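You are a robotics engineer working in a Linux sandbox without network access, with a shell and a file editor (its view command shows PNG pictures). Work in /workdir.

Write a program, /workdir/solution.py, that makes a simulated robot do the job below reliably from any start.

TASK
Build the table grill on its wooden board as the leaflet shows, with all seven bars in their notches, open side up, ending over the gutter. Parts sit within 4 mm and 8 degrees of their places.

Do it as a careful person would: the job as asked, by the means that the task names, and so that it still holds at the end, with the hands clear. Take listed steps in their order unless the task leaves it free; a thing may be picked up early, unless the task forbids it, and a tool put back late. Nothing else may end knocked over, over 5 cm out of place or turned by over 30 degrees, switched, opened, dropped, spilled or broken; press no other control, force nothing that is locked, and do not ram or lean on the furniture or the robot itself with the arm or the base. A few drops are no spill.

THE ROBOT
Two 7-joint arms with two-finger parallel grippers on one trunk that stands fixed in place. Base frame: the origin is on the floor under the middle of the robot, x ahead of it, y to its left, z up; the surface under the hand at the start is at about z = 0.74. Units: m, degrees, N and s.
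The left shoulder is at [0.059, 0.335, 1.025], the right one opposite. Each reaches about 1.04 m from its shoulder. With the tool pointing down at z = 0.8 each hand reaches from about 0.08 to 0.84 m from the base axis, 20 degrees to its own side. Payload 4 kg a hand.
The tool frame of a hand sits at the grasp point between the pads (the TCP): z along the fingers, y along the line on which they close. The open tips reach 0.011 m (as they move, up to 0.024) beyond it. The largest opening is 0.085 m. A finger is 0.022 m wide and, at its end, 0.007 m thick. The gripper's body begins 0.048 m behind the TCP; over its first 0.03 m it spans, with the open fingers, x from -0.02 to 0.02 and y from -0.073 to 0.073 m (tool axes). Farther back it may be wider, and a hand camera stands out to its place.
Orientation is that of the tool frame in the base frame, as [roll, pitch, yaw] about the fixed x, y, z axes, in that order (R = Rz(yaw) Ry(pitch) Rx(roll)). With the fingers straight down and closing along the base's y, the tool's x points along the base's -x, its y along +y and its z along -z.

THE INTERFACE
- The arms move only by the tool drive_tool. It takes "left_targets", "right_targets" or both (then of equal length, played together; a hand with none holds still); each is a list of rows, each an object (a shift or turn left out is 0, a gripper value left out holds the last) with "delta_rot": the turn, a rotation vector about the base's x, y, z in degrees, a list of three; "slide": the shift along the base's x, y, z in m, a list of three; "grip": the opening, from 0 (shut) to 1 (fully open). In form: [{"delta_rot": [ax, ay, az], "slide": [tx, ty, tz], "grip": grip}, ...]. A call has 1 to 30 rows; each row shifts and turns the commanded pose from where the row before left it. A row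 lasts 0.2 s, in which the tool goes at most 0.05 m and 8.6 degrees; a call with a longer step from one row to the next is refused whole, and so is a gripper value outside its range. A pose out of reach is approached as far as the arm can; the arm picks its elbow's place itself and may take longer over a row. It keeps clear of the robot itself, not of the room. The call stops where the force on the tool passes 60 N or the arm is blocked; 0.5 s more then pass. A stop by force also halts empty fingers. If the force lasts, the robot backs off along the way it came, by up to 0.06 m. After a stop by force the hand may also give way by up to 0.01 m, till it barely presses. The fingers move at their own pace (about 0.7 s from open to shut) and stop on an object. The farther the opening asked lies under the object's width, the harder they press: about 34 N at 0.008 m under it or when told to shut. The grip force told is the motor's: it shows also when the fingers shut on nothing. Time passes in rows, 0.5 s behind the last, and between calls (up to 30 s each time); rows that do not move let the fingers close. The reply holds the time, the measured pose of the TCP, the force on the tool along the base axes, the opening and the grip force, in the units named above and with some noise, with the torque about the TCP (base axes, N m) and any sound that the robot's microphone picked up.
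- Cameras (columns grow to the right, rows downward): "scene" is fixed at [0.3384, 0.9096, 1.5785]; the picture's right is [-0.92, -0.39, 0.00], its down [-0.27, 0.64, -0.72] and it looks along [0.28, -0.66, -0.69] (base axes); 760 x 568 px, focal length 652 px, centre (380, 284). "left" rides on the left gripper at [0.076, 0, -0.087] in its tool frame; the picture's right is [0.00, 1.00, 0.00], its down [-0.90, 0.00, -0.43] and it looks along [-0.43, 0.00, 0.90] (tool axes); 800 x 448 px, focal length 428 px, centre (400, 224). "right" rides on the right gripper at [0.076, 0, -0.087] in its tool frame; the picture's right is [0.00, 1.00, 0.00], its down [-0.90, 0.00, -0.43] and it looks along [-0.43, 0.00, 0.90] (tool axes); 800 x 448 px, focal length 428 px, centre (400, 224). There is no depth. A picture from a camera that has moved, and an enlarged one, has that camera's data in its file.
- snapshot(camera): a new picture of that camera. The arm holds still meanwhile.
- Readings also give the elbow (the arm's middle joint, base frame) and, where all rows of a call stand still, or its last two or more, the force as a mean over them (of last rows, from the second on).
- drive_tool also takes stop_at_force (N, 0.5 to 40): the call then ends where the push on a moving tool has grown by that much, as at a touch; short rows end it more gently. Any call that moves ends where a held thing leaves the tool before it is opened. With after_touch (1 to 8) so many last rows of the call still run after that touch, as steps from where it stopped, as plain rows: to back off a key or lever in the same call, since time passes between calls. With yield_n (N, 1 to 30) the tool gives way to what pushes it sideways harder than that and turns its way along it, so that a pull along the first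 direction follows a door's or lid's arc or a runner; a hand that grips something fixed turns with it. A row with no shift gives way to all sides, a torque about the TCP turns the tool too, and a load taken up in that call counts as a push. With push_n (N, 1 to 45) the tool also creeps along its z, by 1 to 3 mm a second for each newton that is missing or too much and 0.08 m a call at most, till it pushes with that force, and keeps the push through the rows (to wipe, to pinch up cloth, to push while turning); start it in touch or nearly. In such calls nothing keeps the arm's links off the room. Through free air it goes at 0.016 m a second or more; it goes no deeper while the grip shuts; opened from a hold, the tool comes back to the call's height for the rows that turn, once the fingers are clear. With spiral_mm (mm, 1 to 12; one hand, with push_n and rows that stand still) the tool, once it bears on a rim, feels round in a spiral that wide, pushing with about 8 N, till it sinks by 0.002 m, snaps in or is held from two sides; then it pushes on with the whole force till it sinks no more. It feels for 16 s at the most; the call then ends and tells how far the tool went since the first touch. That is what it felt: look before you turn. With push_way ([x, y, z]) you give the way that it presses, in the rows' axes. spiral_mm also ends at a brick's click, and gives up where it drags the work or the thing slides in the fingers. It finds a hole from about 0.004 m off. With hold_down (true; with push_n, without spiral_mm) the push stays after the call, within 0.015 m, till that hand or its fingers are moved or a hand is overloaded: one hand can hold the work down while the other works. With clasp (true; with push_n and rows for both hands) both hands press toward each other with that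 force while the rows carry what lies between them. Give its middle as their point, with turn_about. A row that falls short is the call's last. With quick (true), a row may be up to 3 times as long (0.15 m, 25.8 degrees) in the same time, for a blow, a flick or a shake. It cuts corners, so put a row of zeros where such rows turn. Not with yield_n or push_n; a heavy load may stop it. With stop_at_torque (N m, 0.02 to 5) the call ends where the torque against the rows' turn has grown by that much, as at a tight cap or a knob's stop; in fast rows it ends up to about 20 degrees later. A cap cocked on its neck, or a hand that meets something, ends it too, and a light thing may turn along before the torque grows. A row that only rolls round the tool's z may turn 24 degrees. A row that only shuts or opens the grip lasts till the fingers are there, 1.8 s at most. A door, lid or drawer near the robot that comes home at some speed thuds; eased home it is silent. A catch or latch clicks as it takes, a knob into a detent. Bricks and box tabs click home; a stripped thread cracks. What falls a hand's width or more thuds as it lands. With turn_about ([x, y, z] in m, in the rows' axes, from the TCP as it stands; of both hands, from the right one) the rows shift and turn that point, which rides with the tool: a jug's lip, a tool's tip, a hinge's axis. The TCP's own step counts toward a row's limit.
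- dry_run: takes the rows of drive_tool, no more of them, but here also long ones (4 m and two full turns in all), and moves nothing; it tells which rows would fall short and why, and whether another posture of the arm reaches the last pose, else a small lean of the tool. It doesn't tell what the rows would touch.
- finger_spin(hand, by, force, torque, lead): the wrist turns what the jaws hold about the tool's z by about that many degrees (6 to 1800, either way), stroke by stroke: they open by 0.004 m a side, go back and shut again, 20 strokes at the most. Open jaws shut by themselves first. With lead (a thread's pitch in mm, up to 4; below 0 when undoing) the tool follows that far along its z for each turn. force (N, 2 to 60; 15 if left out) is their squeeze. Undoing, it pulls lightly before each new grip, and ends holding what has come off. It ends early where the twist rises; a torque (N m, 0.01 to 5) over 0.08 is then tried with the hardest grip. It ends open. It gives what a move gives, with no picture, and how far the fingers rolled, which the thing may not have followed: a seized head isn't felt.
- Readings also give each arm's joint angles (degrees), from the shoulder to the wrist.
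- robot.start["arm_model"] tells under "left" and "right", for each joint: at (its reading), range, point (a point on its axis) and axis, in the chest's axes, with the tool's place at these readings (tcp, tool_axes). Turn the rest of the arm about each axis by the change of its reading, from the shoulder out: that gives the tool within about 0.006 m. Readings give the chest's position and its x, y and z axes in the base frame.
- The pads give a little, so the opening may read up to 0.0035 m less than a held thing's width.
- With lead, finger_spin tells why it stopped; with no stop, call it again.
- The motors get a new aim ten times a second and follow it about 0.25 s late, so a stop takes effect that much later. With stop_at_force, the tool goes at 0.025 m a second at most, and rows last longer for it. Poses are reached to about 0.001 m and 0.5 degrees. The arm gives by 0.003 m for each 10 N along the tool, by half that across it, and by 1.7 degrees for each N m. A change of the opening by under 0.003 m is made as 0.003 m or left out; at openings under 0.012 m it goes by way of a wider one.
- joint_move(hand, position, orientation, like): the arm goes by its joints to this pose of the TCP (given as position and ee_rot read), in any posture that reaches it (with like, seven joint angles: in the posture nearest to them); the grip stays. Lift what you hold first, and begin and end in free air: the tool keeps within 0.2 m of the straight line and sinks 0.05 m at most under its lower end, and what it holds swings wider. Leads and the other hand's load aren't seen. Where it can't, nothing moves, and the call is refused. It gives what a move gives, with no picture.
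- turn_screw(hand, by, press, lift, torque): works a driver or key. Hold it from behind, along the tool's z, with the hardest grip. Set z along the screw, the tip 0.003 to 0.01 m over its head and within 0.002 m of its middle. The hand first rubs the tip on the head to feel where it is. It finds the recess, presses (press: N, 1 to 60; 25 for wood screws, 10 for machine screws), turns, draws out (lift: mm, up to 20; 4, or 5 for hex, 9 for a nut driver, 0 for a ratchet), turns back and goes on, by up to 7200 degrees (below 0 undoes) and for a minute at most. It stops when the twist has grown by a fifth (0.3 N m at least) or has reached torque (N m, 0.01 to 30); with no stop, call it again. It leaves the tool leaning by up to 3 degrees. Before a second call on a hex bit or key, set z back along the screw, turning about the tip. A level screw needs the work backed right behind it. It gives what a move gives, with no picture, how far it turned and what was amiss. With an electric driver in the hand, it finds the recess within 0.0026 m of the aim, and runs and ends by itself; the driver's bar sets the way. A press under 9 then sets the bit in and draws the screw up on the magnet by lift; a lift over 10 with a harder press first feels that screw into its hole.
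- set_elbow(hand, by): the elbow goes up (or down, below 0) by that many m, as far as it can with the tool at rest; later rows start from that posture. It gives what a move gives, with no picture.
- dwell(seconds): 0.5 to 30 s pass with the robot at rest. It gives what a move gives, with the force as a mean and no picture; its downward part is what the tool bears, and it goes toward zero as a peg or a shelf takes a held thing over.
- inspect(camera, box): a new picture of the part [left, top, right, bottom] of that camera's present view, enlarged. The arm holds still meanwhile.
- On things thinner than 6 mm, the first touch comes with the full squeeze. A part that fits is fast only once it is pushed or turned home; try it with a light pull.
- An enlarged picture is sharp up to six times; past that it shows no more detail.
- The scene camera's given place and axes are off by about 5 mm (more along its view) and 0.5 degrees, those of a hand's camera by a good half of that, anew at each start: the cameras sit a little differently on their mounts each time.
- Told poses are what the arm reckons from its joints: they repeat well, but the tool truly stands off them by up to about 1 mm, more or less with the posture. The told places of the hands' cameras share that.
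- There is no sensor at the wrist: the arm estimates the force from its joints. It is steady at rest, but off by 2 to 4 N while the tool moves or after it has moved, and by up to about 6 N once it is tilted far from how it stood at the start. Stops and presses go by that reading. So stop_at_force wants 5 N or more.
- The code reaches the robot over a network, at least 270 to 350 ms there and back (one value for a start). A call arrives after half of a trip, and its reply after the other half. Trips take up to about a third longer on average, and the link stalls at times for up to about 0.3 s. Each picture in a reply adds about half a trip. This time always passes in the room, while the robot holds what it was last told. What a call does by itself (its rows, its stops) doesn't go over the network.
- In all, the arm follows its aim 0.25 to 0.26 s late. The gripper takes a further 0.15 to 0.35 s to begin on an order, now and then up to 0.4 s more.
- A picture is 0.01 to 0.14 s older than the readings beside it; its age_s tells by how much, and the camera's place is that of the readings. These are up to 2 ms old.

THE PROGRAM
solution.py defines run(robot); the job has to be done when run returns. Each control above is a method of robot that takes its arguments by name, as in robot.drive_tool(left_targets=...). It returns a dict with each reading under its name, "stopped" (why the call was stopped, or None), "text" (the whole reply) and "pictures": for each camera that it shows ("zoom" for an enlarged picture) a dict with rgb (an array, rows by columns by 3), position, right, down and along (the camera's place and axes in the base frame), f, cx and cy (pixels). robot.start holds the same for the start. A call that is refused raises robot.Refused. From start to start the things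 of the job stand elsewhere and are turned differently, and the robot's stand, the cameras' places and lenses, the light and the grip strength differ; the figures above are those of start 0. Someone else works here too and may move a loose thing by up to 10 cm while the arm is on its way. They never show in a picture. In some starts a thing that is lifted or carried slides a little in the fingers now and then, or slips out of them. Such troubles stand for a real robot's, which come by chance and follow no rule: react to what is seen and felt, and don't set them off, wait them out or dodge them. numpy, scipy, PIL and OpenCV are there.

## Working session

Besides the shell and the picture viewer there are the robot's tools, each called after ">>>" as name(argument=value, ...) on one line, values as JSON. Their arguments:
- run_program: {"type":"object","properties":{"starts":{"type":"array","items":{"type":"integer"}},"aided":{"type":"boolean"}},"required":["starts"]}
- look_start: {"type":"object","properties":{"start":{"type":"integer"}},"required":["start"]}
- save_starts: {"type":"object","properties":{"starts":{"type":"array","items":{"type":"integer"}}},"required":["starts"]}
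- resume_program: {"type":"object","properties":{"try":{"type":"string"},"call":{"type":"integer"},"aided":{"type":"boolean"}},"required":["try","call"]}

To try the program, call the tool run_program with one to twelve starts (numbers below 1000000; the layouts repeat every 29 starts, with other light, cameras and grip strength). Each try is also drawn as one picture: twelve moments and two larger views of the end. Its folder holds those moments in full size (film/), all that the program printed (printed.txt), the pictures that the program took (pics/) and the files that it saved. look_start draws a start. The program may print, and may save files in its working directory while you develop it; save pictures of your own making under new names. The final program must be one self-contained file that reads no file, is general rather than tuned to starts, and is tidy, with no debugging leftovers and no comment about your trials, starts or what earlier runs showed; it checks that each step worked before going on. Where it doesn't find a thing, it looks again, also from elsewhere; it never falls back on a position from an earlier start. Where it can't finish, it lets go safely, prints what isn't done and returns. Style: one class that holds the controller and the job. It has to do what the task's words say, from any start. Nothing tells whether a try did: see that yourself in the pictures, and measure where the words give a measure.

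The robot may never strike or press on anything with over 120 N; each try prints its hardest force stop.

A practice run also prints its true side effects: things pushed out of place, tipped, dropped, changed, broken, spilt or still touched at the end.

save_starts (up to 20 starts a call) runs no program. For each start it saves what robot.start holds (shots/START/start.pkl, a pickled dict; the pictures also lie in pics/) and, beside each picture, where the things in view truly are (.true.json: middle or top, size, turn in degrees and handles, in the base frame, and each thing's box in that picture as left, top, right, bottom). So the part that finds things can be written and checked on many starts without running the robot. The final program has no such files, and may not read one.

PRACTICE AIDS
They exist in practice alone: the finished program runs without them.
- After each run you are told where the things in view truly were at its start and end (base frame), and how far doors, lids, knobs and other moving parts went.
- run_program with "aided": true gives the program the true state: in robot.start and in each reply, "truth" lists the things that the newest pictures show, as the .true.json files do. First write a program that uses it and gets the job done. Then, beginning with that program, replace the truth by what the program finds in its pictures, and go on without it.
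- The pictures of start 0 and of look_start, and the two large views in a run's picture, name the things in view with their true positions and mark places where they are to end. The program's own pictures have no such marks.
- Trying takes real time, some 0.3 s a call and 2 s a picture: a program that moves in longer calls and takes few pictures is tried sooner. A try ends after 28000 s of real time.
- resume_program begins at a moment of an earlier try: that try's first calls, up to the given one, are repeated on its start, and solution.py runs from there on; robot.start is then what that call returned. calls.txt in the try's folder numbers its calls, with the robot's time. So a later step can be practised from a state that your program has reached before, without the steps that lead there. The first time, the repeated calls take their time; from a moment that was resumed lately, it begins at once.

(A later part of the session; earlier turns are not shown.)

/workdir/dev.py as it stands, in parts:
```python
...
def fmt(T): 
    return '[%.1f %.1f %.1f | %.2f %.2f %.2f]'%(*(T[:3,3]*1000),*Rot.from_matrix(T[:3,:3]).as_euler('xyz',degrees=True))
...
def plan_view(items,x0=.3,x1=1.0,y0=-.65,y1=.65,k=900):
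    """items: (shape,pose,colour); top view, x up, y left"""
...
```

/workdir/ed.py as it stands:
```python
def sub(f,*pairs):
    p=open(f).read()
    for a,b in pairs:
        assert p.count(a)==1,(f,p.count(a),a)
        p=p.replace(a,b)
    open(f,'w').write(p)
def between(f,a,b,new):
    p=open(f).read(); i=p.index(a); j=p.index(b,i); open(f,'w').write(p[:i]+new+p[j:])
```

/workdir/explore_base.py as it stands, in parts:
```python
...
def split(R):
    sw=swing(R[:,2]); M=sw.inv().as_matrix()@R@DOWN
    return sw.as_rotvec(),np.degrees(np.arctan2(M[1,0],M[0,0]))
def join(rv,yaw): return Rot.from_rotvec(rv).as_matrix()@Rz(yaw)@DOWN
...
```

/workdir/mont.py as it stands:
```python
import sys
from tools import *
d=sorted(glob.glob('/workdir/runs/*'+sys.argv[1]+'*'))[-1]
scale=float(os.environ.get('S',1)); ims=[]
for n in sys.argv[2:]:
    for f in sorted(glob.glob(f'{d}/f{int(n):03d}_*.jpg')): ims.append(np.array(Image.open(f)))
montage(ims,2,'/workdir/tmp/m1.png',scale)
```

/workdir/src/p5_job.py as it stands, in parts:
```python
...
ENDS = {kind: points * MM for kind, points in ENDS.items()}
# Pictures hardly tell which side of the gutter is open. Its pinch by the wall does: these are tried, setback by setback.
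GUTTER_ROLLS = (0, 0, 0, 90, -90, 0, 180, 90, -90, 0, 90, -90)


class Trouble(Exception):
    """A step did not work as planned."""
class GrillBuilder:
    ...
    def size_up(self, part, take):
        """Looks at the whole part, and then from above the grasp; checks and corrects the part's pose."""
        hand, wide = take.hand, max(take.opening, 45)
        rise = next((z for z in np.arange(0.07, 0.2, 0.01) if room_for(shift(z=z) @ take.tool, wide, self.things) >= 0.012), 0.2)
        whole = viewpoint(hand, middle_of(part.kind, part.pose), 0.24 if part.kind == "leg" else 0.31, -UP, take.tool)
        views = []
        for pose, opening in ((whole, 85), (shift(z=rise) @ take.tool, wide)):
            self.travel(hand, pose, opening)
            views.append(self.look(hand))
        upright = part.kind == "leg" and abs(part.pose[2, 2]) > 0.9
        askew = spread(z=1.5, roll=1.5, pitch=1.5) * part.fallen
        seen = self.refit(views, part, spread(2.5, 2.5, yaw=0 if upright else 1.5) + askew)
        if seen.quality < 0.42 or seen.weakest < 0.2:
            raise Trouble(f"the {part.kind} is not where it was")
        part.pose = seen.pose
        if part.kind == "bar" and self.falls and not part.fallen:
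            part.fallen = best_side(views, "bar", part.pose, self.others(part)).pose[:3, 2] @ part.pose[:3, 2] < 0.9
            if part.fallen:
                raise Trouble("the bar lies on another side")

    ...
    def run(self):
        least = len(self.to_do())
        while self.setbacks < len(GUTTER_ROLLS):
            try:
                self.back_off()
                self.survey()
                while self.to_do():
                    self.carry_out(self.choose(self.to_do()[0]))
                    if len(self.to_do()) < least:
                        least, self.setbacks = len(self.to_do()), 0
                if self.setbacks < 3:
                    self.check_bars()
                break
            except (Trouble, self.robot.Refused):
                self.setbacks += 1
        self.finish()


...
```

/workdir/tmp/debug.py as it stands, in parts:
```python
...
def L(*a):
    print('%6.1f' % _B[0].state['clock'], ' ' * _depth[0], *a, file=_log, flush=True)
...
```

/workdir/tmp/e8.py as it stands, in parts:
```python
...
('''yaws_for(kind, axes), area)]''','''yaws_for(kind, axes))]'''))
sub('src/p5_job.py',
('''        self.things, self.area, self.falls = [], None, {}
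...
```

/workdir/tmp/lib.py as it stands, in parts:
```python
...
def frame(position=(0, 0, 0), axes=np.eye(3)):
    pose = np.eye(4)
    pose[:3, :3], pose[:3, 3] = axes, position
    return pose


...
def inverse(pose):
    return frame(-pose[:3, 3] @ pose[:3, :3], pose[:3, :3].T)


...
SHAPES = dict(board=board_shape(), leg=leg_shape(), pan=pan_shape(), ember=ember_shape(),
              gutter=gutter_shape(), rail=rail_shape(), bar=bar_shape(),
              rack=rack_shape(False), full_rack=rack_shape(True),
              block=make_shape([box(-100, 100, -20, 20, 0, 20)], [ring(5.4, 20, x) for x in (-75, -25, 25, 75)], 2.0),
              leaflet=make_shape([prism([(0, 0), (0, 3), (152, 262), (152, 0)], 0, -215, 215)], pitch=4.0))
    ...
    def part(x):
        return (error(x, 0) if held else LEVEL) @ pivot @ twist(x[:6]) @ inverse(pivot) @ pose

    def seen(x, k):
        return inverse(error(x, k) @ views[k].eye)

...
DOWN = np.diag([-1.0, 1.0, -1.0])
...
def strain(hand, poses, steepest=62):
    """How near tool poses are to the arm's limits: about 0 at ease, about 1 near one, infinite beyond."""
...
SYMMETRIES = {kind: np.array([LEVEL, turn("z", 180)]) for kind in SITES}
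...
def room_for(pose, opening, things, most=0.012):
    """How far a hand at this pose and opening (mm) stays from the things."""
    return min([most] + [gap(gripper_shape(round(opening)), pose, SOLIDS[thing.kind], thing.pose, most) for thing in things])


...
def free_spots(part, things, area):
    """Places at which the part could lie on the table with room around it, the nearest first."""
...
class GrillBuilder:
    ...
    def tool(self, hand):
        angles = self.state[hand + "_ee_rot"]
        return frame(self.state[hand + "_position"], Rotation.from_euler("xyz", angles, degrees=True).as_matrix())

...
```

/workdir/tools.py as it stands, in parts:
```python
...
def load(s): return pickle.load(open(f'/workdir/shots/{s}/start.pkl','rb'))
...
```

```bash
cd /workdir; cat src/p4_arms.py
```

```text
# ---------------------------------------------------------------- the arms' reach

SIDE = dict(left=1, right=-1)
OTHER = dict(left="right", right="left")
SHOULDER = {hand: np.array([0.059, 0.335 * side, 1.025]) for hand, side in SIDE.items()}
UPPER_ARM, FOREARM, WRIST, SPAN = 0.4208, 0.3143, 0.3095, 0.722
DOWN = np.diag([-1.0, 1.0, -1.0])
MOUNT = frame((0.076, 0, -0.087), np.array([(0, 1, 0), (-0.903, 0, -0.42964), (-0.42964, 0, 0.903)]).T)


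def wrist_of(hand, poses):
    """Where the wrist stands, seen from the shoulder."""
    return poses[..., :3, 3] - WRIST * poses[..., :3, 2] - SHOULDER[hand]


def yaw_of(hand, poses):
    """The yaw in the middle of the last joint's range, and how far the tool is turned from it."""
    x, z = poses[..., :3, 0], poses[..., :3, 2]
    level = x + x[..., 2:] / (1.0001 - z[..., 2:]) * z
    wrist = wrist_of(hand, poses)
    middle = np.degrees(np.arctan2(wrist[..., 1], wrist[..., 0])) - 20 * SIDE[hand] + 180
    return middle, (np.degrees(np.arctan2(-level[..., 1], -level[..., 0])) - middle + 180) % 360 - 180


def strain(hand, poses, steepest=62):
    """How near tool poses are to the arm's limits: about 0 at ease, about 1 near one, infinite beyond."""
    wrist = wrist_of(hand, poses)
    span, way = np.linalg.norm(wrist, axis=-1, keepdims=True), unit(wrist)
    along = (UPPER_ARM ** 2 - FOREARM ** 2 + span ** 2) / (2 * span)
    elbow = along * way + np.sqrt(np.maximum(UPPER_ARM ** 2 - along ** 2, 0)) * unit(UP - way[..., 2:] * way)
    bend = np.degrees(np.arccos((unit(wrist - elbow) * poses[..., :3, 2]).sum(-1).clip(-1, 1)))
    shoulder = np.degrees(np.arctan2((elbow[..., :2] * unit(wrist[..., :2])).sum(-1), elbow[..., 2]))
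    lean = np.degrees(np.arccos(-poses[..., 2, 2].clip(-1, 1)))
    across = -SIDE[hand] * poses[..., 1, 3]
    shares = np.array([(span[..., 0] - 0.68) / (SPAN - 0.68), (0.35 - span[..., 0]) / 0.06, (bend - 95) / 18, (35 - bend) / 22,
                       (25 - shoulder) / 18, lean / steepest, (np.abs(yaw_of(hand, poses)[1]) - 90) / 58, across / 0.2]).clip(0)
    return np.where(shares.max(0) > 1, np.inf, (shares ** 2).sum(0))


def to_posture(hand, pose, last_joint=0.0):
    """A tool pose as its position, its lean (two angles) and its yaw, counted as the last joint turns."""
    way = pose[:3, 2]
    lean = unit((way[1], -way[0], 0)) * np.degrees(np.arccos(np.clip(-way[2], -1, 1)))
    middle, yaw = yaw_of(hand, pose)
    return np.r_[pose[:3, 3], lean[:2], middle + yaw + 360 * np.round((-SIDE[hand] * last_joint - yaw) / 360)]


def from_posture(posture):
    return twist(np.r_[posture[:3], np.radians(posture[3:5]), 0]) @ turn("z", posture[5]) @ frame(axes=DOWN)


def between(start, end, step=0.04, angle=7.0):
    """The poses of a straight move between two postures, from the first step to the end."""
    way = end - start
    count = int(np.ceil(max(np.linalg.norm(way[:3]) / step, np.linalg.norm(way[3:]) / angle, 1e-6)))
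    return [from_posture(start + way * k / count) for k in range(1, count + 1)]


def within_reach(hand, pose):
    """The pose, drawn level towards the shoulder as far as the arm needs."""
    wrist = wrist_of(hand, pose)
    excess = np.linalg.norm(wrist[:2]) - np.sqrt(SPAN ** 2 - wrist[2] ** 2)
    return shift(*-max(excess, 0) * unit(wrist[:2])) @ pose


def aimed(eye, target, side):
    """The tool pose that points the hand's camera from eye at target, with the camera on this side of the hand."""
    along = unit(np.subtract(target, eye))
    right = unit(np.cross(along, side))
    return frame(eye, np.c_[right, np.cross(along, right), along]) @ inverse(MOUNT)


SIGHTS = np.array([aimed((0, 0, 0), turn("yz", (slant, bearing))[:3, :3] @ -UP, turn("z", side)[:3, 0]) for slant in (0, 12, 24, 36)
                   for bearing in range(0, 360, 30 if slant else 360) for side in range(0, 360, 20)])


def viewpoint(hand, target, distance, way, near):
    """An easy tool pose, turned much as the pose near, whose camera looks at the target about along this way."""
    poses, along = SIGHTS.copy(), (SIGHTS @ MOUNT)[:, :3, 2]
    poses[:, :3, 3] += target - distance * along
    costs = (np.minimum(3 * strain(hand, poses), 12 + 30 * np.linalg.norm(wrist_of(hand, poses), axis=1))
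             + 30 * (1 - along @ unit(way)) + np.abs(yaw_of(hand, poses)[1] - yaw_of(hand, near)[1]) / 100)
    return poses[np.argmin(costs)]


def rows_along(start, poses):
    return [dict(slide=(b[:3, 3] - a[:3, 3]).tolist(), delta_rot=rotation_between(a, b).tolist())
            for a, b in zip([start] + poses, poses)]


# ---------------------------------------------------------------- grasps

def site(point, width, bites, cost=0.0, roll=0, tilts=range(-60, 61, 10)):
    """A place to grip (mm) from above, or from a side turned by roll; bites are how far the tips pass it."""
    return SimpleNamespace(pose=shift(*np.multiply(point, MM)) @ turn("x", roll) @ frame(axes=DOWN), width=width,
                           bites=bites, cost=cost, tilts=tilts)


SLIGHT = range(-40, 41, 20)
SITES = dict(
    leg=[site((0, 0, 8), 19, (14, 7)),
         site((0, 0, 10), 19, (4, 2, 0.5), 0.5, tilts=(-55, -50, -45, -40, -35, 35, 40, 45, 50, 55))]
    + [site((0, 0, z), 19, (7.5, 5, 3), 0.5 + z / 15, tilts=(-90, 90)) for z in (0, 3, 14)]
    + [site((x, 0, 0), 64, (5.5,), abs(x) / 8, 90, (0,)) for x in (0, -4, 4, -8, 8)],
    pan=[site((x, y, z), 3, (24, 16), cost + abs(x) / 25) for x in (0, -20, 20) for y, z, cost in ((-78.7, 44, 0), (78.7, 74, 0.3))],
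    ember=[site((x, y, 18), 3, (11, 6), abs(x) / 40) for x in (0, -20, 20) for y in (-40.5, 40.5)],
    gutter=[site((x, y, 15), 2.5, (9, 6, 3), abs(x) / 50) for x in (0, -20, 20, -36, 36, -50, 50) for y in (-11.75, 11.75)]
    + [site((x, 0, 10), width, (bite, 2), abs(x) / 50, roll, SLIGHT) for x in (0, -48, 48)
       for roll, width, bite in ((0, 26, 7), (90, 20, 11), (-90, 20, 11), (180, 26, 7))],
    rail=[site((x, 0, 22), 4, (12, 6, 0), (x / 50) ** 2) for x in (0, -16.5, 16.5, -33, 33, -49.5, 49.5, -82.5, 82.5)]
    + [site((x, 0, 17.5), 35, (8, 4, 0.6), (x / 50) ** 2, roll, (0,)) for x in (-16.5, 16.5, -49.5, 49.5) for roll in (-90, 90)],
    bar=[site((x, 0, 11), 16, (5.5, 3.5, 1.5, -0.5), (x / 40) ** 2) for x in (0, -12, 12, -24, 24, -36, 36, -50, 50, -64, 64)]
    + [site((x, 0, 8), 16, (6.5, 3.5, 1), (x / 40) ** 2, roll, SLIGHT) for x in (0, -24, 24, -45, 45) for roll in (-90, 90, 180)]
    + [site((x, 2 * way, 8), 20, (4.4 - 0.18 * abs(tilt),), 0.5 + (x / 40) ** 2 + abs(tilt) / 30, 56.3 * way, (tilt,))
       for x in (0, -24, 24, -45, 45) for way in (-1, 1) for tilt in SLIGHT])
SYMMETRIES = {kind: np.array([LEVEL, turn("z", 180)]) for kind in SITES}
SYMMETRIES.update(pan=np.array([LEVEL]),
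                  leg=np.array([end @ turn("z", yaw) for end in (LEVEL, UPSIDE_DOWN) for yaw in range(0, 360, 15)]))
HAND_BOXES = MM * np.array([[(-20, -75, -70), (20, 75, 25)], [(-59, -75, -350), (98, 75, -70)]])
ROLLS = np.array([0, -7, 7, -12, 12, -17, 17, -22, 22, -27, 27])
MEETINGS = np.array([shift(x, y, z) @ turn("zyx", (yaw, lean, roll)) for x in (0.45, 0.58) for y in (0, -0.1, 0.1)
                     for z in (0.96, 1.04) for yaw in (0, -30, 30) for lean in (0, -25) for roll in (0, -15, 15)])


@lru_cache(None)
def grasps_of(kind):
    """The ways to hold a part: the tool's poses in the part's frame, with their widths and costs.

    A hand may also come with a roll, to which the pads then turn the part; rolls holds these turns.
    The gutter is best held so that the hand's camera sees one of its ends.
    """
    ways = [(spot, spot.pose @ turn("z", flip) @ turn("y", tilt) @ shift(z=(bite - tip_reach(spot.width)) * MM), rank)
            for spot in SITES[kind] for flip in ((0,) if kind == "leg" else (0, 180)) for tilt in spot.tilts
            for rank, bite in enumerate(spot.bites)]
    turns = np.array([turn("x", roll) for roll in ROLLS[:dict(leg=1, pan=1, rail=3).get(kind)]])
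    pivots = [shift(z=0.008) if kind == "rail" else spot.pose for spot, _, _ in ways]
    spare = np.array([(spot.bites[rank] - min(spot.bites)) / spot.width for spot, _, rank in ways])
    angles = np.abs(ROLLS[:len(turns)])
    poses = np.array([pose for _, pose, _ in ways])
    ends = np.array([carry(inverse(pose @ MOUNT), box(-114, 114, 0, 0, 15, 15) * MM) for pose in poses])
    blind = (kind == "gutter") & (np.abs(ends[..., 1]) > 0.46 * ends[..., 2]).all(1)
    return SimpleNamespace(poses=poses, widths=[spot.width for spot, _, _ in ways],
                           costs=np.array([spot.cost + 0.25 * rank for spot, _, rank in ways]) + 1.5 * blind,
                           rolls=np.array([pivot @ turns @ inverse(pivot) for pivot in pivots]),
                           roll_costs=np.where(np.sin(angles * DEG) / 2 <= spare[:, None], 0.2 * angles, np.inf))


def room_for(pose, opening, things, most=0.012):
    """How far a hand at this pose and opening (mm) stays from the things."""
    return min([most] + [gap(gripper_shape(round(opening)), pose, SOLIDS[thing.kind], thing.pose, most) for thing in things])


def near_hand(pose, things, most):
    """The things that may come this near to an open hand at this pose."""
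    back = inverse(pose)
    hulls = [carry(back @ thing.pose, SOLIDS[thing.kind].hull) for thing in things]
    return [thing for thing, hull in zip(things, hulls)
            if any((hull.min(0) < high + most).all() and (hull.max(0) > low - most).all() for low, high in HAND_BOXES)]


def lowest(shape, poses):
    return (poses[..., 2, :3] @ shape.hull.T).min(-1) + poses[..., 2, 3]


def crowding(pose, width, spares, part, things):
    """The cost of a hand's nearness to things as it comes down, opens and shuts round the part, and the best opening (mm)."""
    def cost_of(room):
        return 2 * ramp(room, 0.008, 0) ** 2 + 4 * max(-room / MM, 0) if room > -2.5 * MM else np.inf

    best, things = (np.inf, None), near_hand(pose, things, 0.02)
    shut = cost_of(room_for(pose, width, things)) if lowest(gripper_shape(round(width)), pose) > TABLE + MM else np.inf
    for rank, opening in enumerate(np.add(width, spares)):
        if (0.4 * rank + shut < best[0] and lowest(gripper_shape(round(opening)), pose) > TABLE + MM
                and room_for(pose, opening, [part], MM) > 0.5 * MM):
            cost = shut
            for rise in (0, 0.025):
                if 0.4 * rank + cost < best[0]:
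                    cost = max(cost, cost_of(room_for(shift(z=rise) @ pose, opening, things)))
            best = min(best, (0.4 * rank + cost, opening), key=lambda entry: entry[0])
    return best


def options(hand, kind, tools, parts, costs, spares, things):
    """One end of a move. For each grasp it holds a floor under its cost, and finds its easiest tool pose when asked."""
    grasps = grasps_of(kind)
    costs = costs + np.maximum(strain(hand, tools), strain(hand, shift(z=0.02) @ tools)) + grasps.costs[:, None] / 2
    costs[np.abs(tools[..., 2, 1]) > 0.47] = np.inf
    things = [thing for thing in things if min(np.linalg.norm((parts - thing.pose)[:, :2, 3], axis=1)) < 0.55]

    @lru_cache(None)
    def best(g):
        way = SimpleNamespace(cost=np.inf)
        for k in np.argsort(costs[g]):
            if costs[g, k] >= way.cost:
                break
            extra, opening = crowding(tools[g, k], grasps.widths[g], spares, thing_at(kind, parts[k]), things)
            if costs[g, k] + extra < way.cost:
                way = SimpleNamespace(cost=costs[g, k] + extra, hand=hand, tool=tools[g, k], pose=parts[k], opening=opening,
                                      width=grasps.widths[g], held=inverse(grasps.poses[g]))
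        return way

    return SimpleNamespace(hand=hand, floors=costs.min(1), best=best)


def ways_to_take(hand, part, things, whim=0.0):
    """A hand's options to take the part; whim is a random cost, to come upon other ways after a failure."""
    grasps, turns = grasps_of(part.kind), SYMMETRIES[part.kind]
    aligned = (part.pose @ turns[None, :, None] @ grasps.rolls[:, None]).reshape(len(grasps.poses), -1, 4, 4)
    costs = np.tile(grasps.roll_costs, len(turns)) + whim * RANDOM.random((len(aligned), 1))
    costs[lowest(SOLIDS[part.kind], aligned) < lowest(SOLIDS[part.kind], part.pose) - 0.002] = np.inf
    return options(hand, part.kind, aligned @ grasps.poses[:, None], np.array([part.pose] * aligned.shape[1]), costs,
                   (20, 13, 8, 5), things)


def ways_to_put(hand, kind, places, things):
    """A hand's options to bring a part to one of the places (cost, pose)."""
    ends = np.array([pose @ symmetry for _, pose in places for symmetry in SYMMETRIES[kind]])
    costs = np.repeat([cost for cost, _ in places], len(SYMMETRIES[kind]))
    return options(hand, kind, ends @ grasps_of(kind).poses[:, None], ends, costs, (12, 7, 4), things)


def plan_carry(takes, puts, bound):
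    """The easiest move with one hand, if it costs less than bound."""
    plan, floors = None, takes.floors + puts.floors
    for tries, g in enumerate(np.argsort(floors)):
        if floors[g] + 0.02 * tries >= bound:
            break
        if puts.best(g).cost + takes.floors[g] < bound and puts.best(g).cost + takes.best(g).cost < bound:
            bound = takes.best(g).cost + puts.best(g).cost
            plan = SimpleNamespace(cost=bound, take=takes.best(g), put=puts.best(g), meeting=None)
    return plan


def meeting_for(kind, take, put, things):
    """The cost and the part's pose at which one hand best gives it to the other."""
    a, b = inverse(take.held), inverse(put.held)
    if gap(gripper_shape(round(take.width + 12)), a, gripper_shape(round(put.width + 24)), b, 0.012) < 0.012:
        return np.inf, None
    across = unit(carry(a, -WRIST * UP) - carry(b, -WRIST * UP)) * SIDE[take.hand]
    ahead = unit(np.cross(a[:3, 2] + b[:3, 2], across))
    poses = MEETINGS @ inverse(frame((a + b)[:3, 3] / 2, np.c_[ahead, across, np.cross(ahead, across)]))
    costs = 3 * poses[:, 2, 3] + sum(np.maximum(*(strain(hand, poses @ hold @ shift(z=back), 88) for back in (0, -0.08)))
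                                     for hand, hold in ((take.hand, a), (put.hand, b)))
    for k in np.argsort(costs)[:20]:
        if (min(room_for(poses[k] @ hold, 50, things, 0.04) for hold in (a, b)) >= 0.04
                and all(gap(SOLIDS[kind], poses[k], SOLIDS[thing.kind], thing.pose, 0.04) >= 0.04 for thing in things)):
            return costs[k], poses[k]
    return np.inf, None


def plan_handover(kind, takes, puts, things, bound):
    """The easiest move in which one hand takes a long part and the other puts it, if it costs less than bound."""
    holds, plan = grasps_of(kind).poses, None
    givers, takers = (np.flatnonzero(np.isfinite(ways.floors)) for ways in (takes, puts))
    opposed = np.arccos((holds[givers, :3, 2] @ holds[takers, :3, 2].T).clip(-1, 1)) / np.pi
    floors = takes.floors[givers, None] + puts.floors[takers] + 3 + 2.5 * opposed ** 2
    for back, least in ((-0.015, 0.045), (0.05, 0.08), (0.11, 0.125), (0.25, 0.2)):
        points = holds[:, :3, 3] - back * holds[:, :3, 2]
        floors[np.linalg.norm(points[givers, None] - points[takers], axis=-1) < least] = np.inf
    tries = 0
    for k in np.argsort(floors, None):
        if floors.flat[k] >= bound or tries == 200:
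            break
        put = puts.best(takers[k % len(takers)])
        take = takes.best(givers[k // len(takers)]) if put.cost < bound else put
        if take.cost + put.cost + 3 < bound:
            tries += 1
            cost, meeting = meeting_for(kind, take, put, things)
            if take.cost + put.cost + cost < bound:
                bound = take.cost + put.cost + cost
                plan = SimpleNamespace(cost=bound, take=take, put=put, meeting=meeting)
    return plan


def plan_move(part, takes, puts, things, bound):
    """The easiest way to move a part, with each hand's options to take and to put it, if it costs less than bound."""
    plan = None
    for take, put in zip(takes, puts):
        plan = plan_carry(take, put, plan.cost if plan else bound) or plan
    if part.kind in ("gutter", "rail", "bar"):
        for take, put in zip(takes, puts[::-1]):
            plan = plan_handover(part.kind, take, put, things, plan.cost - 2 if plan else bound) or plan
    if plan:
        plan.part = part
    return plan


def free_spots(part, things, area):
    """Places at which the part could lie on the table with room around it, the nearest first."""
    shape = SOLIDS[part.kind]
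    rest = max([LEVEL] + RESTS.get(part.kind, []), key=lambda axes: max(
        (part.pose @ symmetry)[2, :3] @ axes[2, :3] for symmetry in SYMMETRIES[part.kind]))
    room = CELL * cv2.distanceTransform((area & (relief(things) < TABLE + MM)).astype(np.uint8), cv2.DIST_L2, 3)
    cells = np.argwhere(room[::5, ::5] > 0.025) * 5
    cells = cells[(GRID_X[cells[:, 0]] < 0.76) & (np.abs(GRID_Y[cells[:, 1]]) < 0.66)]
    spots = []
    for yaw in range(0, 180 if rest[2, 1] == 0 and part.kind != "pan" else 360, 15):
        pose = turn("z", yaw) @ resting(part.kind, rest)
        body = np.unique(np.rint(carry(pose, shape.probes)[:, :2] / (3 * CELL)).astype(int), axis=0) * 3
        under = (cells[:, None] + body).clip(0, np.subtract(room.shape, 1))
        least = room[under[..., 0], under[..., 1]].min(1)
        for (i, j), margin in zip(cells[least > 0.016], least[least > 0.016]):
            spot = shift(GRID_X[i], GRID_Y[j]) @ pose
            spots.append((np.linalg.norm((spot - part.pose)[:2, 3]) + 8 * max(0.045 - margin, 0) + max(spot[0, 3] - 0.62, 0), spot))
    chosen = []
    for _, spot in sorted(spots, key=lambda entry: entry[0]):
        if all(np.linalg.norm((spot - other)[:2, 3]) + 0.1 * np.linalg.norm((spot - other)[:2, :3]) > 0.1 for other in chosen):
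            chosen.append(spot)
            yield spot
```

```bash
cd /workdir; ./py mont.py 023_start92 40 43; ./lg 023 92 613 662 200 | grep "drive" | cut -c1-200 | head -40
```

```text
 613.9 drive l [668.3 249.5 796.3|178.8 0.5 -0.3] n4 err (0.3 -0.3 -0.3|0 0 -0.1) w 19.6 F [-2.9 -2.3 -1.5] 
 617.7 drive l [612.1 7 959.7|136.7 -14.2 -5.8] n14 err (-0.1 0.6 0.1|-0.2 -0.2 0.1) w 19.6 F [-2.4 -1.4 -0.7] q [ -6 43 -30 83 -32 43 18] 
 621.9 drive r [555.2 -61.7 1017|-134.9 -0.3 8.4] n15 err (-0.8 0 0|0.2 -0.1 -0.2) w 45.2 F [-1.8 0.5 -2.8] q [-23 48 -57 78 -7 60 -8] 
 625.8 drive r [555.5 -61.7 1016.7|-135.2 -0.4 8.4] w 45.2 F [-0.9 -2.2 -1.5] 
 628.9 drive r [550.2 -32.6 987.9|-135.6 -0.6 8.4] n3 err (-0.1 -0.1 -0.6|0.1 0.3 -0.2) w 27.2 F [-0.5 0.1 -1.5] 
 631.6 drive r [547.1 -5.7 961.2|-136.2 -1 8.8] n8 err (0.5 -0.9 1.4|-0.5 -0.2 0.2) w 27.2 F [ 0.2 -3.9 1.1] 8 
 632.8 drive r [547.2 -5.3 960.6|-135.7 -1.3 8.6] n1 err (0.1 -0.5 0.8|0.1 -0.2 -0.2) w 27.2 F [-0.8 -4.1 1.8] 
 634.1 drive r [547 -5.3 960.3|-135.7 -1.3 8.6] n1 err (0.4 0 -0.3|0 0 0) w 27.2 F [-0.2 -4.1 1.9] 
 635.5 drive r [545.6 -3.6 957.9|-135.3 -0.8 8.6] w 3.2 F [-0.7 -2.4 -2.5] 
 637.1 drive l [612.3 7.1 959.6|136.5 -13.9 -5.8] w 33.7 F [-3.3 -3.2 0.5] 
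 639.6 drive l [605.4 55.7 1008.2|136.5 -13.9 -5.8] n7 err (0.4 -0.6 -0.7|0 0 0) w 33.7 F [-0.5 -3.6 -1.8] 
 643.7 drive l [537.8 392 1152.4|164 22.7 83.4] n15 err (0 0.7 0.4|-0.1 0 -0.3) w 85.2 F [-2.4 -1.9 -0.9] q [-25 18 0 71 -28 88 -61] 
 648.6 drive r [517 24.8 916.4|-179.8 19.9 94.4] n19 err (0.3 -0.1 0.4|0.1 0.2 0) w 2.7 F [-0.1 -4.3 1. ] q [46 53 0 50 14 91 48] 
 653.3 drive r [518.1 25.3 881.5|179.7 19.7 94.3] n7 err (0.6 0.3 -0.2|-0.3 -0.3 0) w 2.7 F [ 0.2 -5.1 -0.2] 10 
 656.8 drive r [520.6 25.5 880.6|-179.6 18.9 94.5] n1 err (-0.2 0.2 -0.9|0.2 0.1 0) w 2.7 F [ 0.2 -3.1 -0.7] 
 658 drive r [521.2 24.5 881.9|-179.6 18.9 94.5] n1 err (0.6 -0.4 0.4|0 0 0) w 2.7 F [-0.4 -3.3 0.7] 
 660.9 drive r [520.6 25 868.2|-179.7 18.5 94.3] n9 err (-0.6 0.5 4|0.4 -0.1 -0.2) w 2.7 F [ 0.1 -6.7 6.2] 7 q [45 55 0 54 14 83 46] 
```

View /workdir/tmp/m1.png

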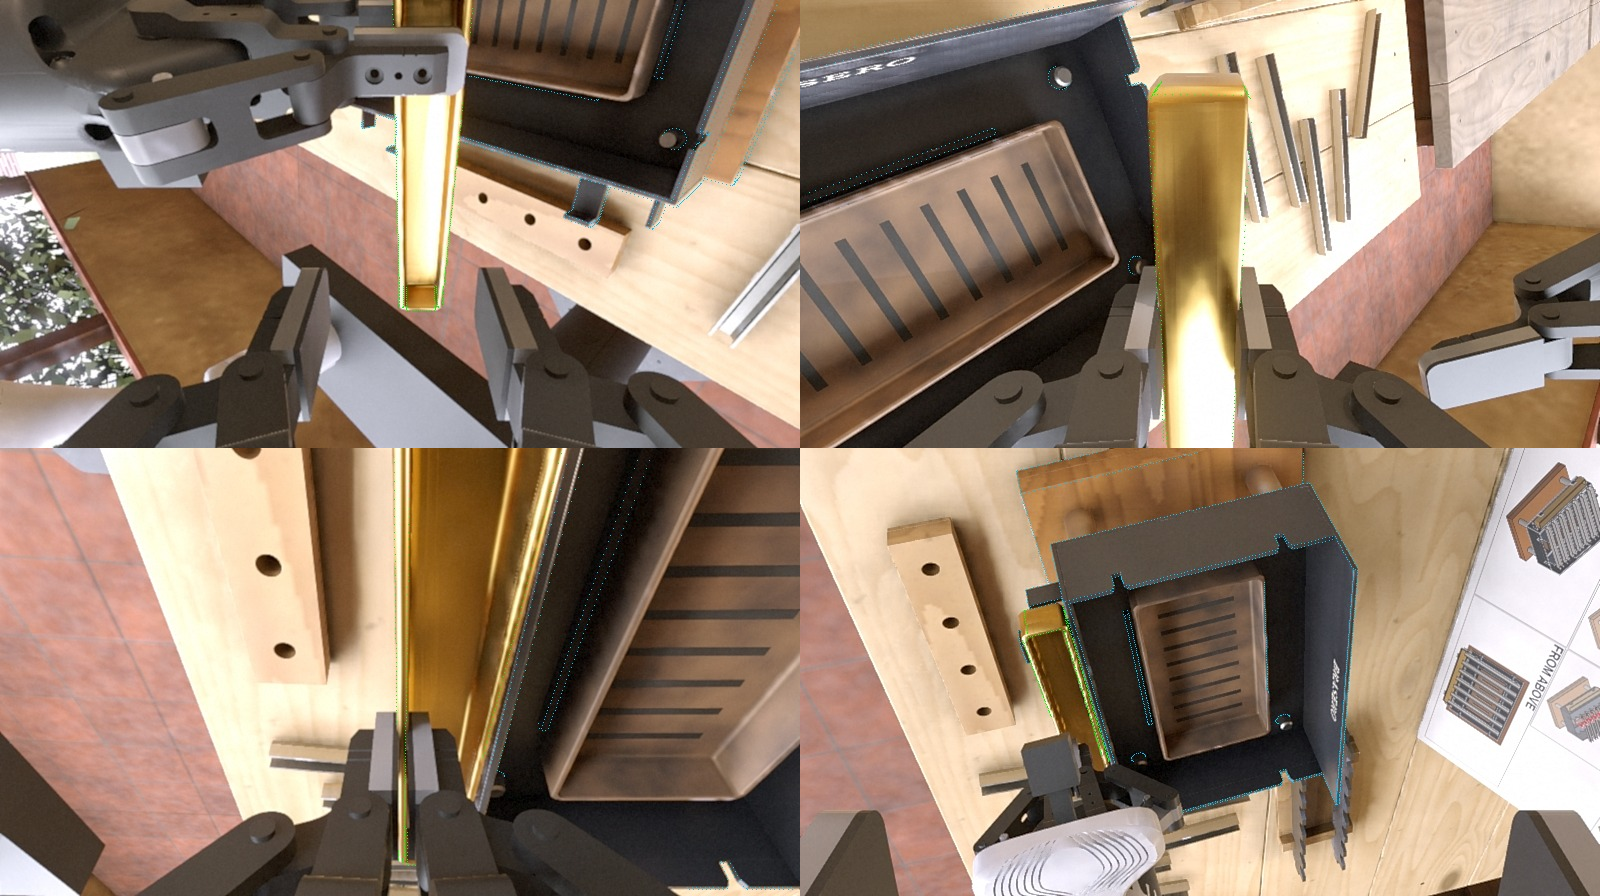

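```bash
cd /workdir; ls runs/023_start92/*.pkl | tr '\n' ' ' | sed 's#runs/023_start92/##g'; cat dev.py | head -60; grep -n "def table_area" -A28 src/p3_find.py
```

```text
c0021.pkl c0084.pkl c0128.pkl c0168.pkl c0196.pkl c0235.pkl c0301.pkl c0448.pkl c0515.pkl c0580.pkl g002.pkl g003.pkl g004.pkl g005.pkl g007.pkl g008.pkl g009.pkl g010.pkl g012.pkl g013.pkl g014.pkl g015.pkl g018.pkl g019.pkl g020.pkl g021.pkl g023.pkl g024.pkl g025.pkl g026.pkl g028.pkl g029.pkl g030.pkl g031.pkl g041.pkl g042.pkl g043.pkl g044.pkl g045.pkl g046.pkl g047.pkl g048.pkl g049.pkl g050.pkl g051.pkl g052.pkl g053.pkl g054.pkl g055.pkl g056.pkl g057.pkl g058.pkl h034.pkl h036.pkl h038.pkl s01.pkl s02.pkl s03.pkl s04.pkl world.pkl import glob,time
from tools import *
_src=''.join(open(f).read() for f in sorted(glob.glob('/workdir/src/p*.py')))
open('/workdir/tmp/lib.py','w').write(_src)
import sys; sys.path.insert(0,'/workdir/tmp')
from lib import *
def overlay(view,items,scale=1,crop=None,g=0.7,blockers=()):
    im=cv2.resize(gam(view.rgb,g),None,fx=scale,fy=scale,interpolation=cv2.INTER_CUBIC); allp=[]
    for k,(shape,pose) in enumerate(items):
        P=inverse(view.eye)@pose; idx,n,w=visible_edges(view,shape,P,[it for j,it in enumerate(items) if j!=k]+list(blockers))
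        px=(project(view,carry(P,shape.points[idx]))+.5)*scale-.5; allp.append(px)
        for p,ww in zip(np.rint(px).astype(int),w): cv2.circle(im,(int(p[0]),int(p[1])),int(scale>=3),(0,255,0) if ww>.55 else (255,0,255),-1)
    if crop is not None:
        px=np.vstack(allp)
        if len(px):
            lo=np.maximum(px.min(0)-crop,0).astype(int); hi=(px.max(0)+crop).astype(int); im=im[lo[1]:hi[1],lo[0]:hi[0]]
    return im
def fmt(T): 
    return '[%.1f %.1f %.1f | %.2f %.2f %.2f]'%(*(T[:3,3]*1000),*Rot.from_matrix(T[:3,:3]).as_euler('xyz',degrees=True))
def oldview(v,C=None,c=None): return make_view(v,frame(v['cc'] if c is None else c,v['Cc'] if C is None else C))
KIND={'wooden grill board':'board','steel grill leg':'leg','black fire pan':'pan','brown ember pan':'ember','brass grease gutter':'gutter','notched rail':'rail','steel channel bar':'bar'}
def true_things(s):
    out=[]
    for t in truth(s):
        k=KIND[t['name']]; c=np.array(t['centre']); T=turn('z',t['yaw']+(90 if k=='bar' else 0)); T[:3,3]=c
        if k=='leg':
            if c[2]<0.76: T=T@turn('y',90)
        else: T[2,3]=t['foot_top_z'][0]
        if k=='pan': T=T@shift(0,0.016,0)
        out.append((k,T))
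    return out
def survey_views(run,tags=('start','survey')):
    L=pickle.load(open(f'/workdir/runs/{run}/views.pkl','rb')); out=[]
    for h in HANDS:
        Vs=[v for v in L if v['h']==h and v['tag'] in tags]; views=[make_view(v,MOUNT) for v in Vs]; P=np.eye(4)
        for search in (True,False):
            terms=[(v,pads_shape(round(w['w'],1))[0],lambda x:inverse(MOUNT)@P@twist(x),[(pads_shape(round(w['w'],1))[1],P)]) for v,w in zip(views[:3 if search else 9],Vs)]
            P=P@twist(fit(terms,spread(4,3,4,.2,.15,.2),search))
        for v,w in zip(views,Vs): v.eye=w['tool']@inverse(P)@MOUNT; v.blockers=[(gripper_shape(round(w['w']),False),w['tool'])]; v.hand=h; v.tool=w['tool']
        out+=views
    return out
def rundir(r): return sorted(glob.glob('/workdir/runs/'+r+'*'))[-1]
def load_gauge(r,n):
    G=SimpleNamespace(**pickle.load(open(rundir(r)+'/g%03d.pkl'%n,'rb'))); V=[]
    for k,d in enumerate(G.views):
        v=make_view(d,d['eye']); v.tool,v.hand,v.opening=d['tool'],d['hand'],d['opening']
        v.blockers=[(gripper_shape(round(d['opening']),False),d['tool']),(gripper_shape(round(G.views[1-k]['opening'])),d['other'])]; V.append(v)
    G.views=V; G.blockers=[(SHAPES[k],p) for k,p in G.blockers]
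    G.bases=[next(b for b in G.blockers if b[0] is SHAPES[k]) for k,p in G.bases]; return G
def X6(x): return '(%.1f %.1f %.1f|%.1f %.1f %.1f)' % (*(x[:3] * 1000), *np.degrees(x[3:6]))
def moved(v,e): w=SimpleNamespace(**vars(v)); w.eye=e@v.eye; return w
def plan_view(items,x0=.3,x1=1.0,y0=-.65,y1=.65,k=900):
    """items: (shape,pose,colour); top view, x up, y left"""
    im=np.full((int((x1-x0)*k),int((y1-y0)*k),3),255,np.uint8)
    for sh,pose,col in items:
        o=im.copy()
        for pc in sh.pieces:
            P=carry(pose,pc); q=np.c_[(y1-P[:,1])*k,(x1-P[:,0])*k]; H=cv2.convexHull(np.rint(q).astype(np.int32)); cv2.fillConvexPoly(o,H,col); cv2.polylines(o,[H],True,(0,0,0))
        im=cv2.addWeighted(im,.5,o,.5,0)
    return im
125:def table_area(views, things):
126-    """Which cells of the grid surely lie on the table: the hull of the largest patch of bare wood and of the things."""
127-    layers = [(view, 255 - view.clues, skyline(view, [])) for view in views]
128-    bare = cv2.morphologyEx((clues_at(layers, TABLE)[ODD] > 140).astype(np.uint8), cv2.MORPH_OPEN, np.ones((3, 3)))
129-    patches = cv2.findContours(cv2.dilate(bare, np.ones((7, 7))), cv2.RETR_EXTERNAL, cv2.CHAIN_APPROX_SIMPLE)[0]
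130-    cells = [np.rint((thing.pose[1::-1, 3] - (GRID_Y[0], GRID_X[0])) / CELL) for thing in things]
131-    cells += list(max(patches, key=cv2.contourArea)[:, 0]) if patches else []
132-    area = cv2.fillConvexPoly(np.zeros(bare.shape, np.uint8), cv2.convexHull(np.array(cells, np.int32)), 1)
133-    return cv2.erode(area, np.ones((7, 7))) > 0
134-
135-
136-def yaws_for(kind, axes):
137-    if kind == "leg":
138-        return [0] if axes is LEVEL else range(0, 180, 10)
139-    if kind == "leaflet":
140-        return range(-135, -44, 2)
141-    return range(0, 360 if kind == "pan" or axes is ON_SIDE else 180, 3)
142-
143-
144-def thing_at(kind, pose, score=1.0):
145-    return SimpleNamespace(kind=kind, pose=pose, score=score, seat=None, fetched=False, fallen=False)
146-
147-
148-def outlines(things):
149-    return [(SHAPES[thing.kind], thing.pose) for thing in things]
150-
151-
152-def overlaps(kind, pose, things, slack=0.0):
153-    """Whether a thing at this pose would reach into one of the things, by more than errors (and slack, in mm) explain."""
```

```bash
cd /workdir; cat > tmp/t50.py <<'E'
from dev import *
import itertools
S=pickle.load(open('runs/023_start92/c0580.pkl','rb'))
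things=S['things']; area=S['area']; part=[t for t in things if t.kind=='gutter'][0]; others=[t for t in things if t is not part]
def P(v): 
    return frame(np.array(v[:3])/1000,Rotation.from_euler('xyz',v[3:],degrees=True).as_matrix())
held=P([22.9,11.2,26.9,178.6,22.9,0.1]); tool=P([521.7,28.7,915,-178.4,23,95.1])
part.pose=frame(tool[:3,3],DOWN)@held
print(fmt(part.pose), area.sum())
spots=list(itertools.islice(free_spots(part,others,area),200)); print(len(spots))
for s in spots[:30]:
    tools=s@SYMMETRIES['gutter']@inverse(held)
    print(fmt(s), strain('right',tools), [round(room_for(t,14.5,others)*1000) for t in tools])
im=plan_view([(SHAPES[t.kind],t.pose,(200,100,50)) for t in others]+[(SHAPES['gutter'],s,(0,200,0)) for s in spots[:60]],y0=-.8,y1=.8)
cv2.imwrite('tmp/m1.png',im)
E
./py tmp/t50.py
```

```text
[498.8 39.9 888.1 | -1.40 -22.90 179.90] 221186
114
[550.0 250.0 740.0 | 0.00 0.00 0.00] [inf inf] [12, 12]
[570.0 270.0 740.0 | 0.00 0.00 30.00] [inf inf] [12, 12]
[550.0 280.0 740.0 | 0.00 0.00 165.00] [inf inf] [12, 12]
[510.0 300.0 740.0 | 0.00 0.00 60.00] [inf inf] [12, 12]
[470.0 310.0 740.0 | 0.00 0.00 90.00] [inf inf] [12, 12]
[540.0 320.0 740.0 | 0.00 0.00 135.00] [inf inf] [12, 12]
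[650.0 250.0 740.0 | 0.00 0.00 0.00] [inf inf] [12, 4]
[610.0 300.0 740.0 | 0.00 0.00 150.00] [inf inf] [12, 12]
[550.0 330.0 740.0 | 0.00 0.00 15.00] [inf inf] [12, 12]
[610.0 320.0 740.0 | 0.00 0.00 45.00] [inf inf] [12, 12]
[560.0 340.0 740.0 | 0.00 0.00 75.00] [inf inf] [12, 12]
[520.0 350.0 740.0 | 0.00 0.00 105.00] [inf inf] [12, 12]
[600.0 340.0 740.0 | 0.00 0.00 120.00] [inf inf] [12, 12]
[670.0 260.0 740.0 | 0.00 0.00 165.00] [inf inf] [12, 12]
[610.0 350.0 740.0 | 0.00 0.00 0.00] [inf inf] [12, 12]
[630.0 340.0 740.0 | 0.00 0.00 90.00] [inf inf] [12, 12]
[550.0 380.0 740.0 | 0.00 0.00 165.00] [inf inf] [12, 12]
[530.0 380.0 740.0 | 0.00 0.00 45.00] [inf inf] [12, 12]
[670.0 300.0 740.0 | 0.00 0.00 30.00] [inf inf] [12, 12]
[600.0 390.0 740.0 | 0.00 0.00 30.00] [inf inf] [12, 12]
[500.0 410.0 740.0 | 0.00 0.00 90.00] [inf inf] [12, 12]
[630.0 380.0 740.0 | 0.00 0.00 60.00] [inf inf] [12, 12]
[610.0 400.0 740.0 | 0.00 0.00 150.00] [inf inf] [12, 12]
[680.0 300.0 740.0 | 0.00 0.00 135.00] [inf inf] [12, 12]
[530.0 420.0 740.0 | 0.00 0.00 120.00] [inf inf] [12, 12]
[600.0 410.0 740.0 | 0.00 0.00 105.00] [inf inf] [12, 12]
[550.0 430.0 740.0 | 0.00 0.00 0.00] [inf inf] [12, 12]
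[660.0 360.0 740.0 | 0.00 0.00 165.00] [inf inf] [12, 12]
[510.0 440.0 740.0 | 0.00 0.00 60.00] [inf inf] [12, 12]
[580.0 440.0 740.0 | 0.00 0.00 75.00] [inf inf] [12, 12]
```

View /workdir/tmp/m1.png

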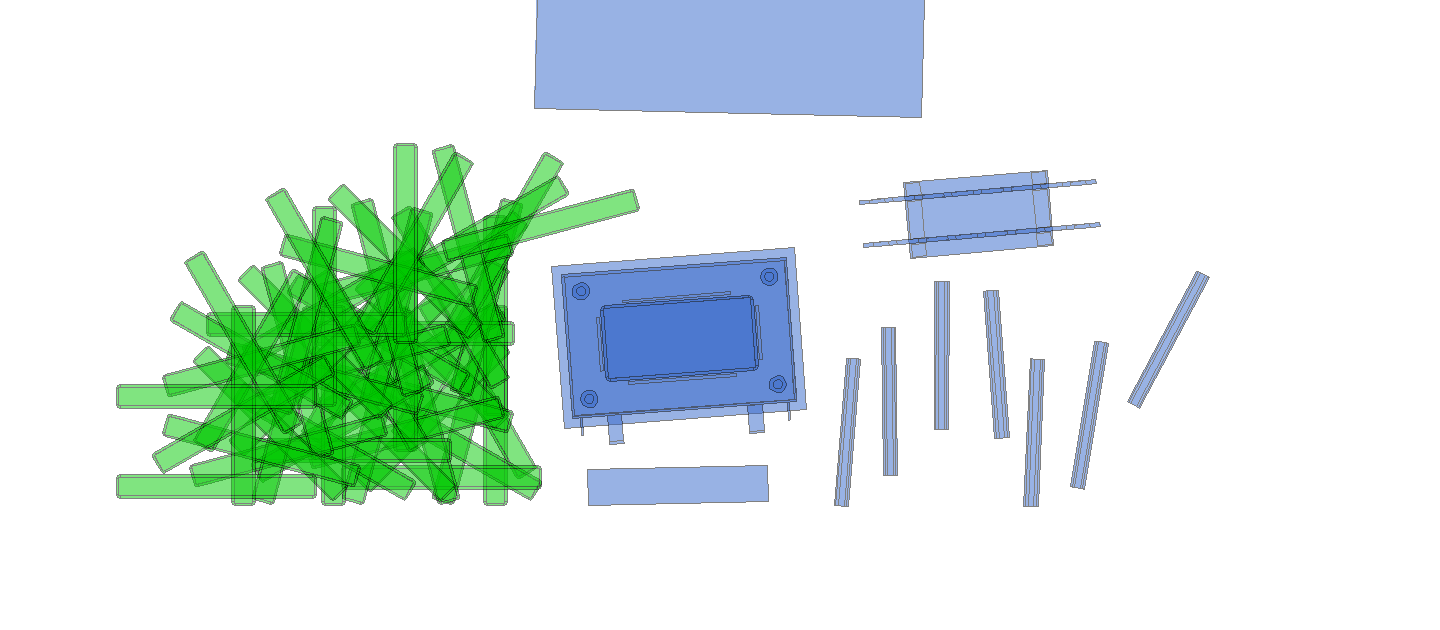

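```bash
cd /workdir; for d in runs/018* runs/019* runs/02[0-3]*; do python3 - $d <<'E'
import sys,re
d=sys.argv[1]
try: L=open(d+'/log.txt').read().split('\n')
except: sys.exit()
out=[]
for i,l in enumerate(L):
    if 'PLAN ' in l and 'seat None' not in l:
        kind=l.split('PLAN ')[1].split()[0]; meet='meet False' not in l
        if kind=='gutter' or meet:
            tr=[];mis=0
            for m in L[i+1:]:
                if 'PLAN ' in m or 'TROUBLE' in m: break
                if ' held q' in m: tr.append(re.search(r'TRUE\S*\(?[^)]*\)?',m).group(0)[4:22] if 'TRUE' in m else '')
                if 'MISFIT' in m and 'False' in m: mis+=1
            out.append('%s%s%s x%d'%(kind[0],'H' if meet else '',tr[0] if tr else '-',mis))
print(d[5:],' '.join(out))
E
done
```

```text
018_start30 g(-0 -0 -1 h-1) x0
018_start33 g(0 0 -5 h12) x4 bH(-0 1 1 h0) x0
018_start37 g(0 -1 -1 h-2) x0
018_start39 g- x0 g(-0 -1 -2 h1) x0 g(0 -1 1 h-6) x2 g(0 -4 -1 h-1) x2
018_start41 g(-0 2 -5 h11) x4
018_start43 g- x0 g(-0 -0 -0 h-1) x0
019_start39 
020_start58 
020_start60 
020_start63 
020_start65 
021_start37 g(0 -0 -2 h-3) x0
021_start39 g(-2 -1 -1 h-3) x0 bH(1 2 -0 h1) x0
021_start59 g(0 -1 -0 h-1) x0
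021_start62 g(1 1 -4 h5) x0
021_start70 g(-0 1 -0 h-1) x0
021_start71 g(-0 -1 1 h0) x0
022_start101 g- x0 g- x0 g(0 -0 -0 h1) x0
022_start87 g(1 -0 1 h0) x0
022_start89 g- x0 g(0 -4 3 h2) x6 g(0 -2 1 h-0) x0 rH- x0
022_start90 g- x0 g(1 1 -12 h-22) x4 bH(1 0 0 h-1) x0
022_start93 g(-1 -0 -1 h2) x0
022_start96 g- x0 g- x0 g- x0 g- x0 g- x0 g- x0 g- x0 g- x0
023_start100 
023_start88 g- x0 g- x0 gH(-1 2 2 h-0) x1
023_start91 g(0 0 -2 h-5) x0
023_start92 g- x0 g- x0 gH(1 4 2 h-2) x6
023_start94 g- x0 g- x0 gH- x0 gH- x0 g- x0 gH(0 0 -1 h0) x0
023_start99 g- x0 g- x0 g- x0 g- x0 g- x0 g- x0 g- x0 g- x0 g- x0 g- x0
```

```bash
cd /workdir; cat > tmp/e9.py <<'E'
from ed import sub
sub('src/p5_job.py',
("""# Pictures hardly tell which side of the gutter is open. Its pinch by the wall does: these are tried, setback by setback.
GUTTER_ROLLS = (0, 0, 0, 90, -90, 0, 180, 90, -90, 0, 90, -90)
""","""# Which side of a fallen gutter is open shows only when its wall is pinched, so each setback tries the next of these rolls.
GUTTER_ROLLS = (0, 0, 0, 90, -90, 0, 180, 90, -90, 0, 90, -90)
MOST_SETBACKS = len(GUTTER_ROLLS)
"""),
("while self.setbacks < len(GUTTER_ROLLS):","while self.setbacks < MOST_SETBACKS:"),
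("""        if seen.quality < 0.42 or seen.weakest < 0.2:
            raise Trouble(f"the {part.kind} is not where it was")
""","""        if seen.quality < 0.42 or seen.weakest < 0.2:
            part.fallen = part.fallen or self.setbacks > 1
            raise Trouble(f"the {part.kind} is not where it was")
"""))
E
PYTHONPATH=. python3 tmp/e9.py; ./build.sh; cp -r src tmp/src024
```

```text
1932 solution.py
```

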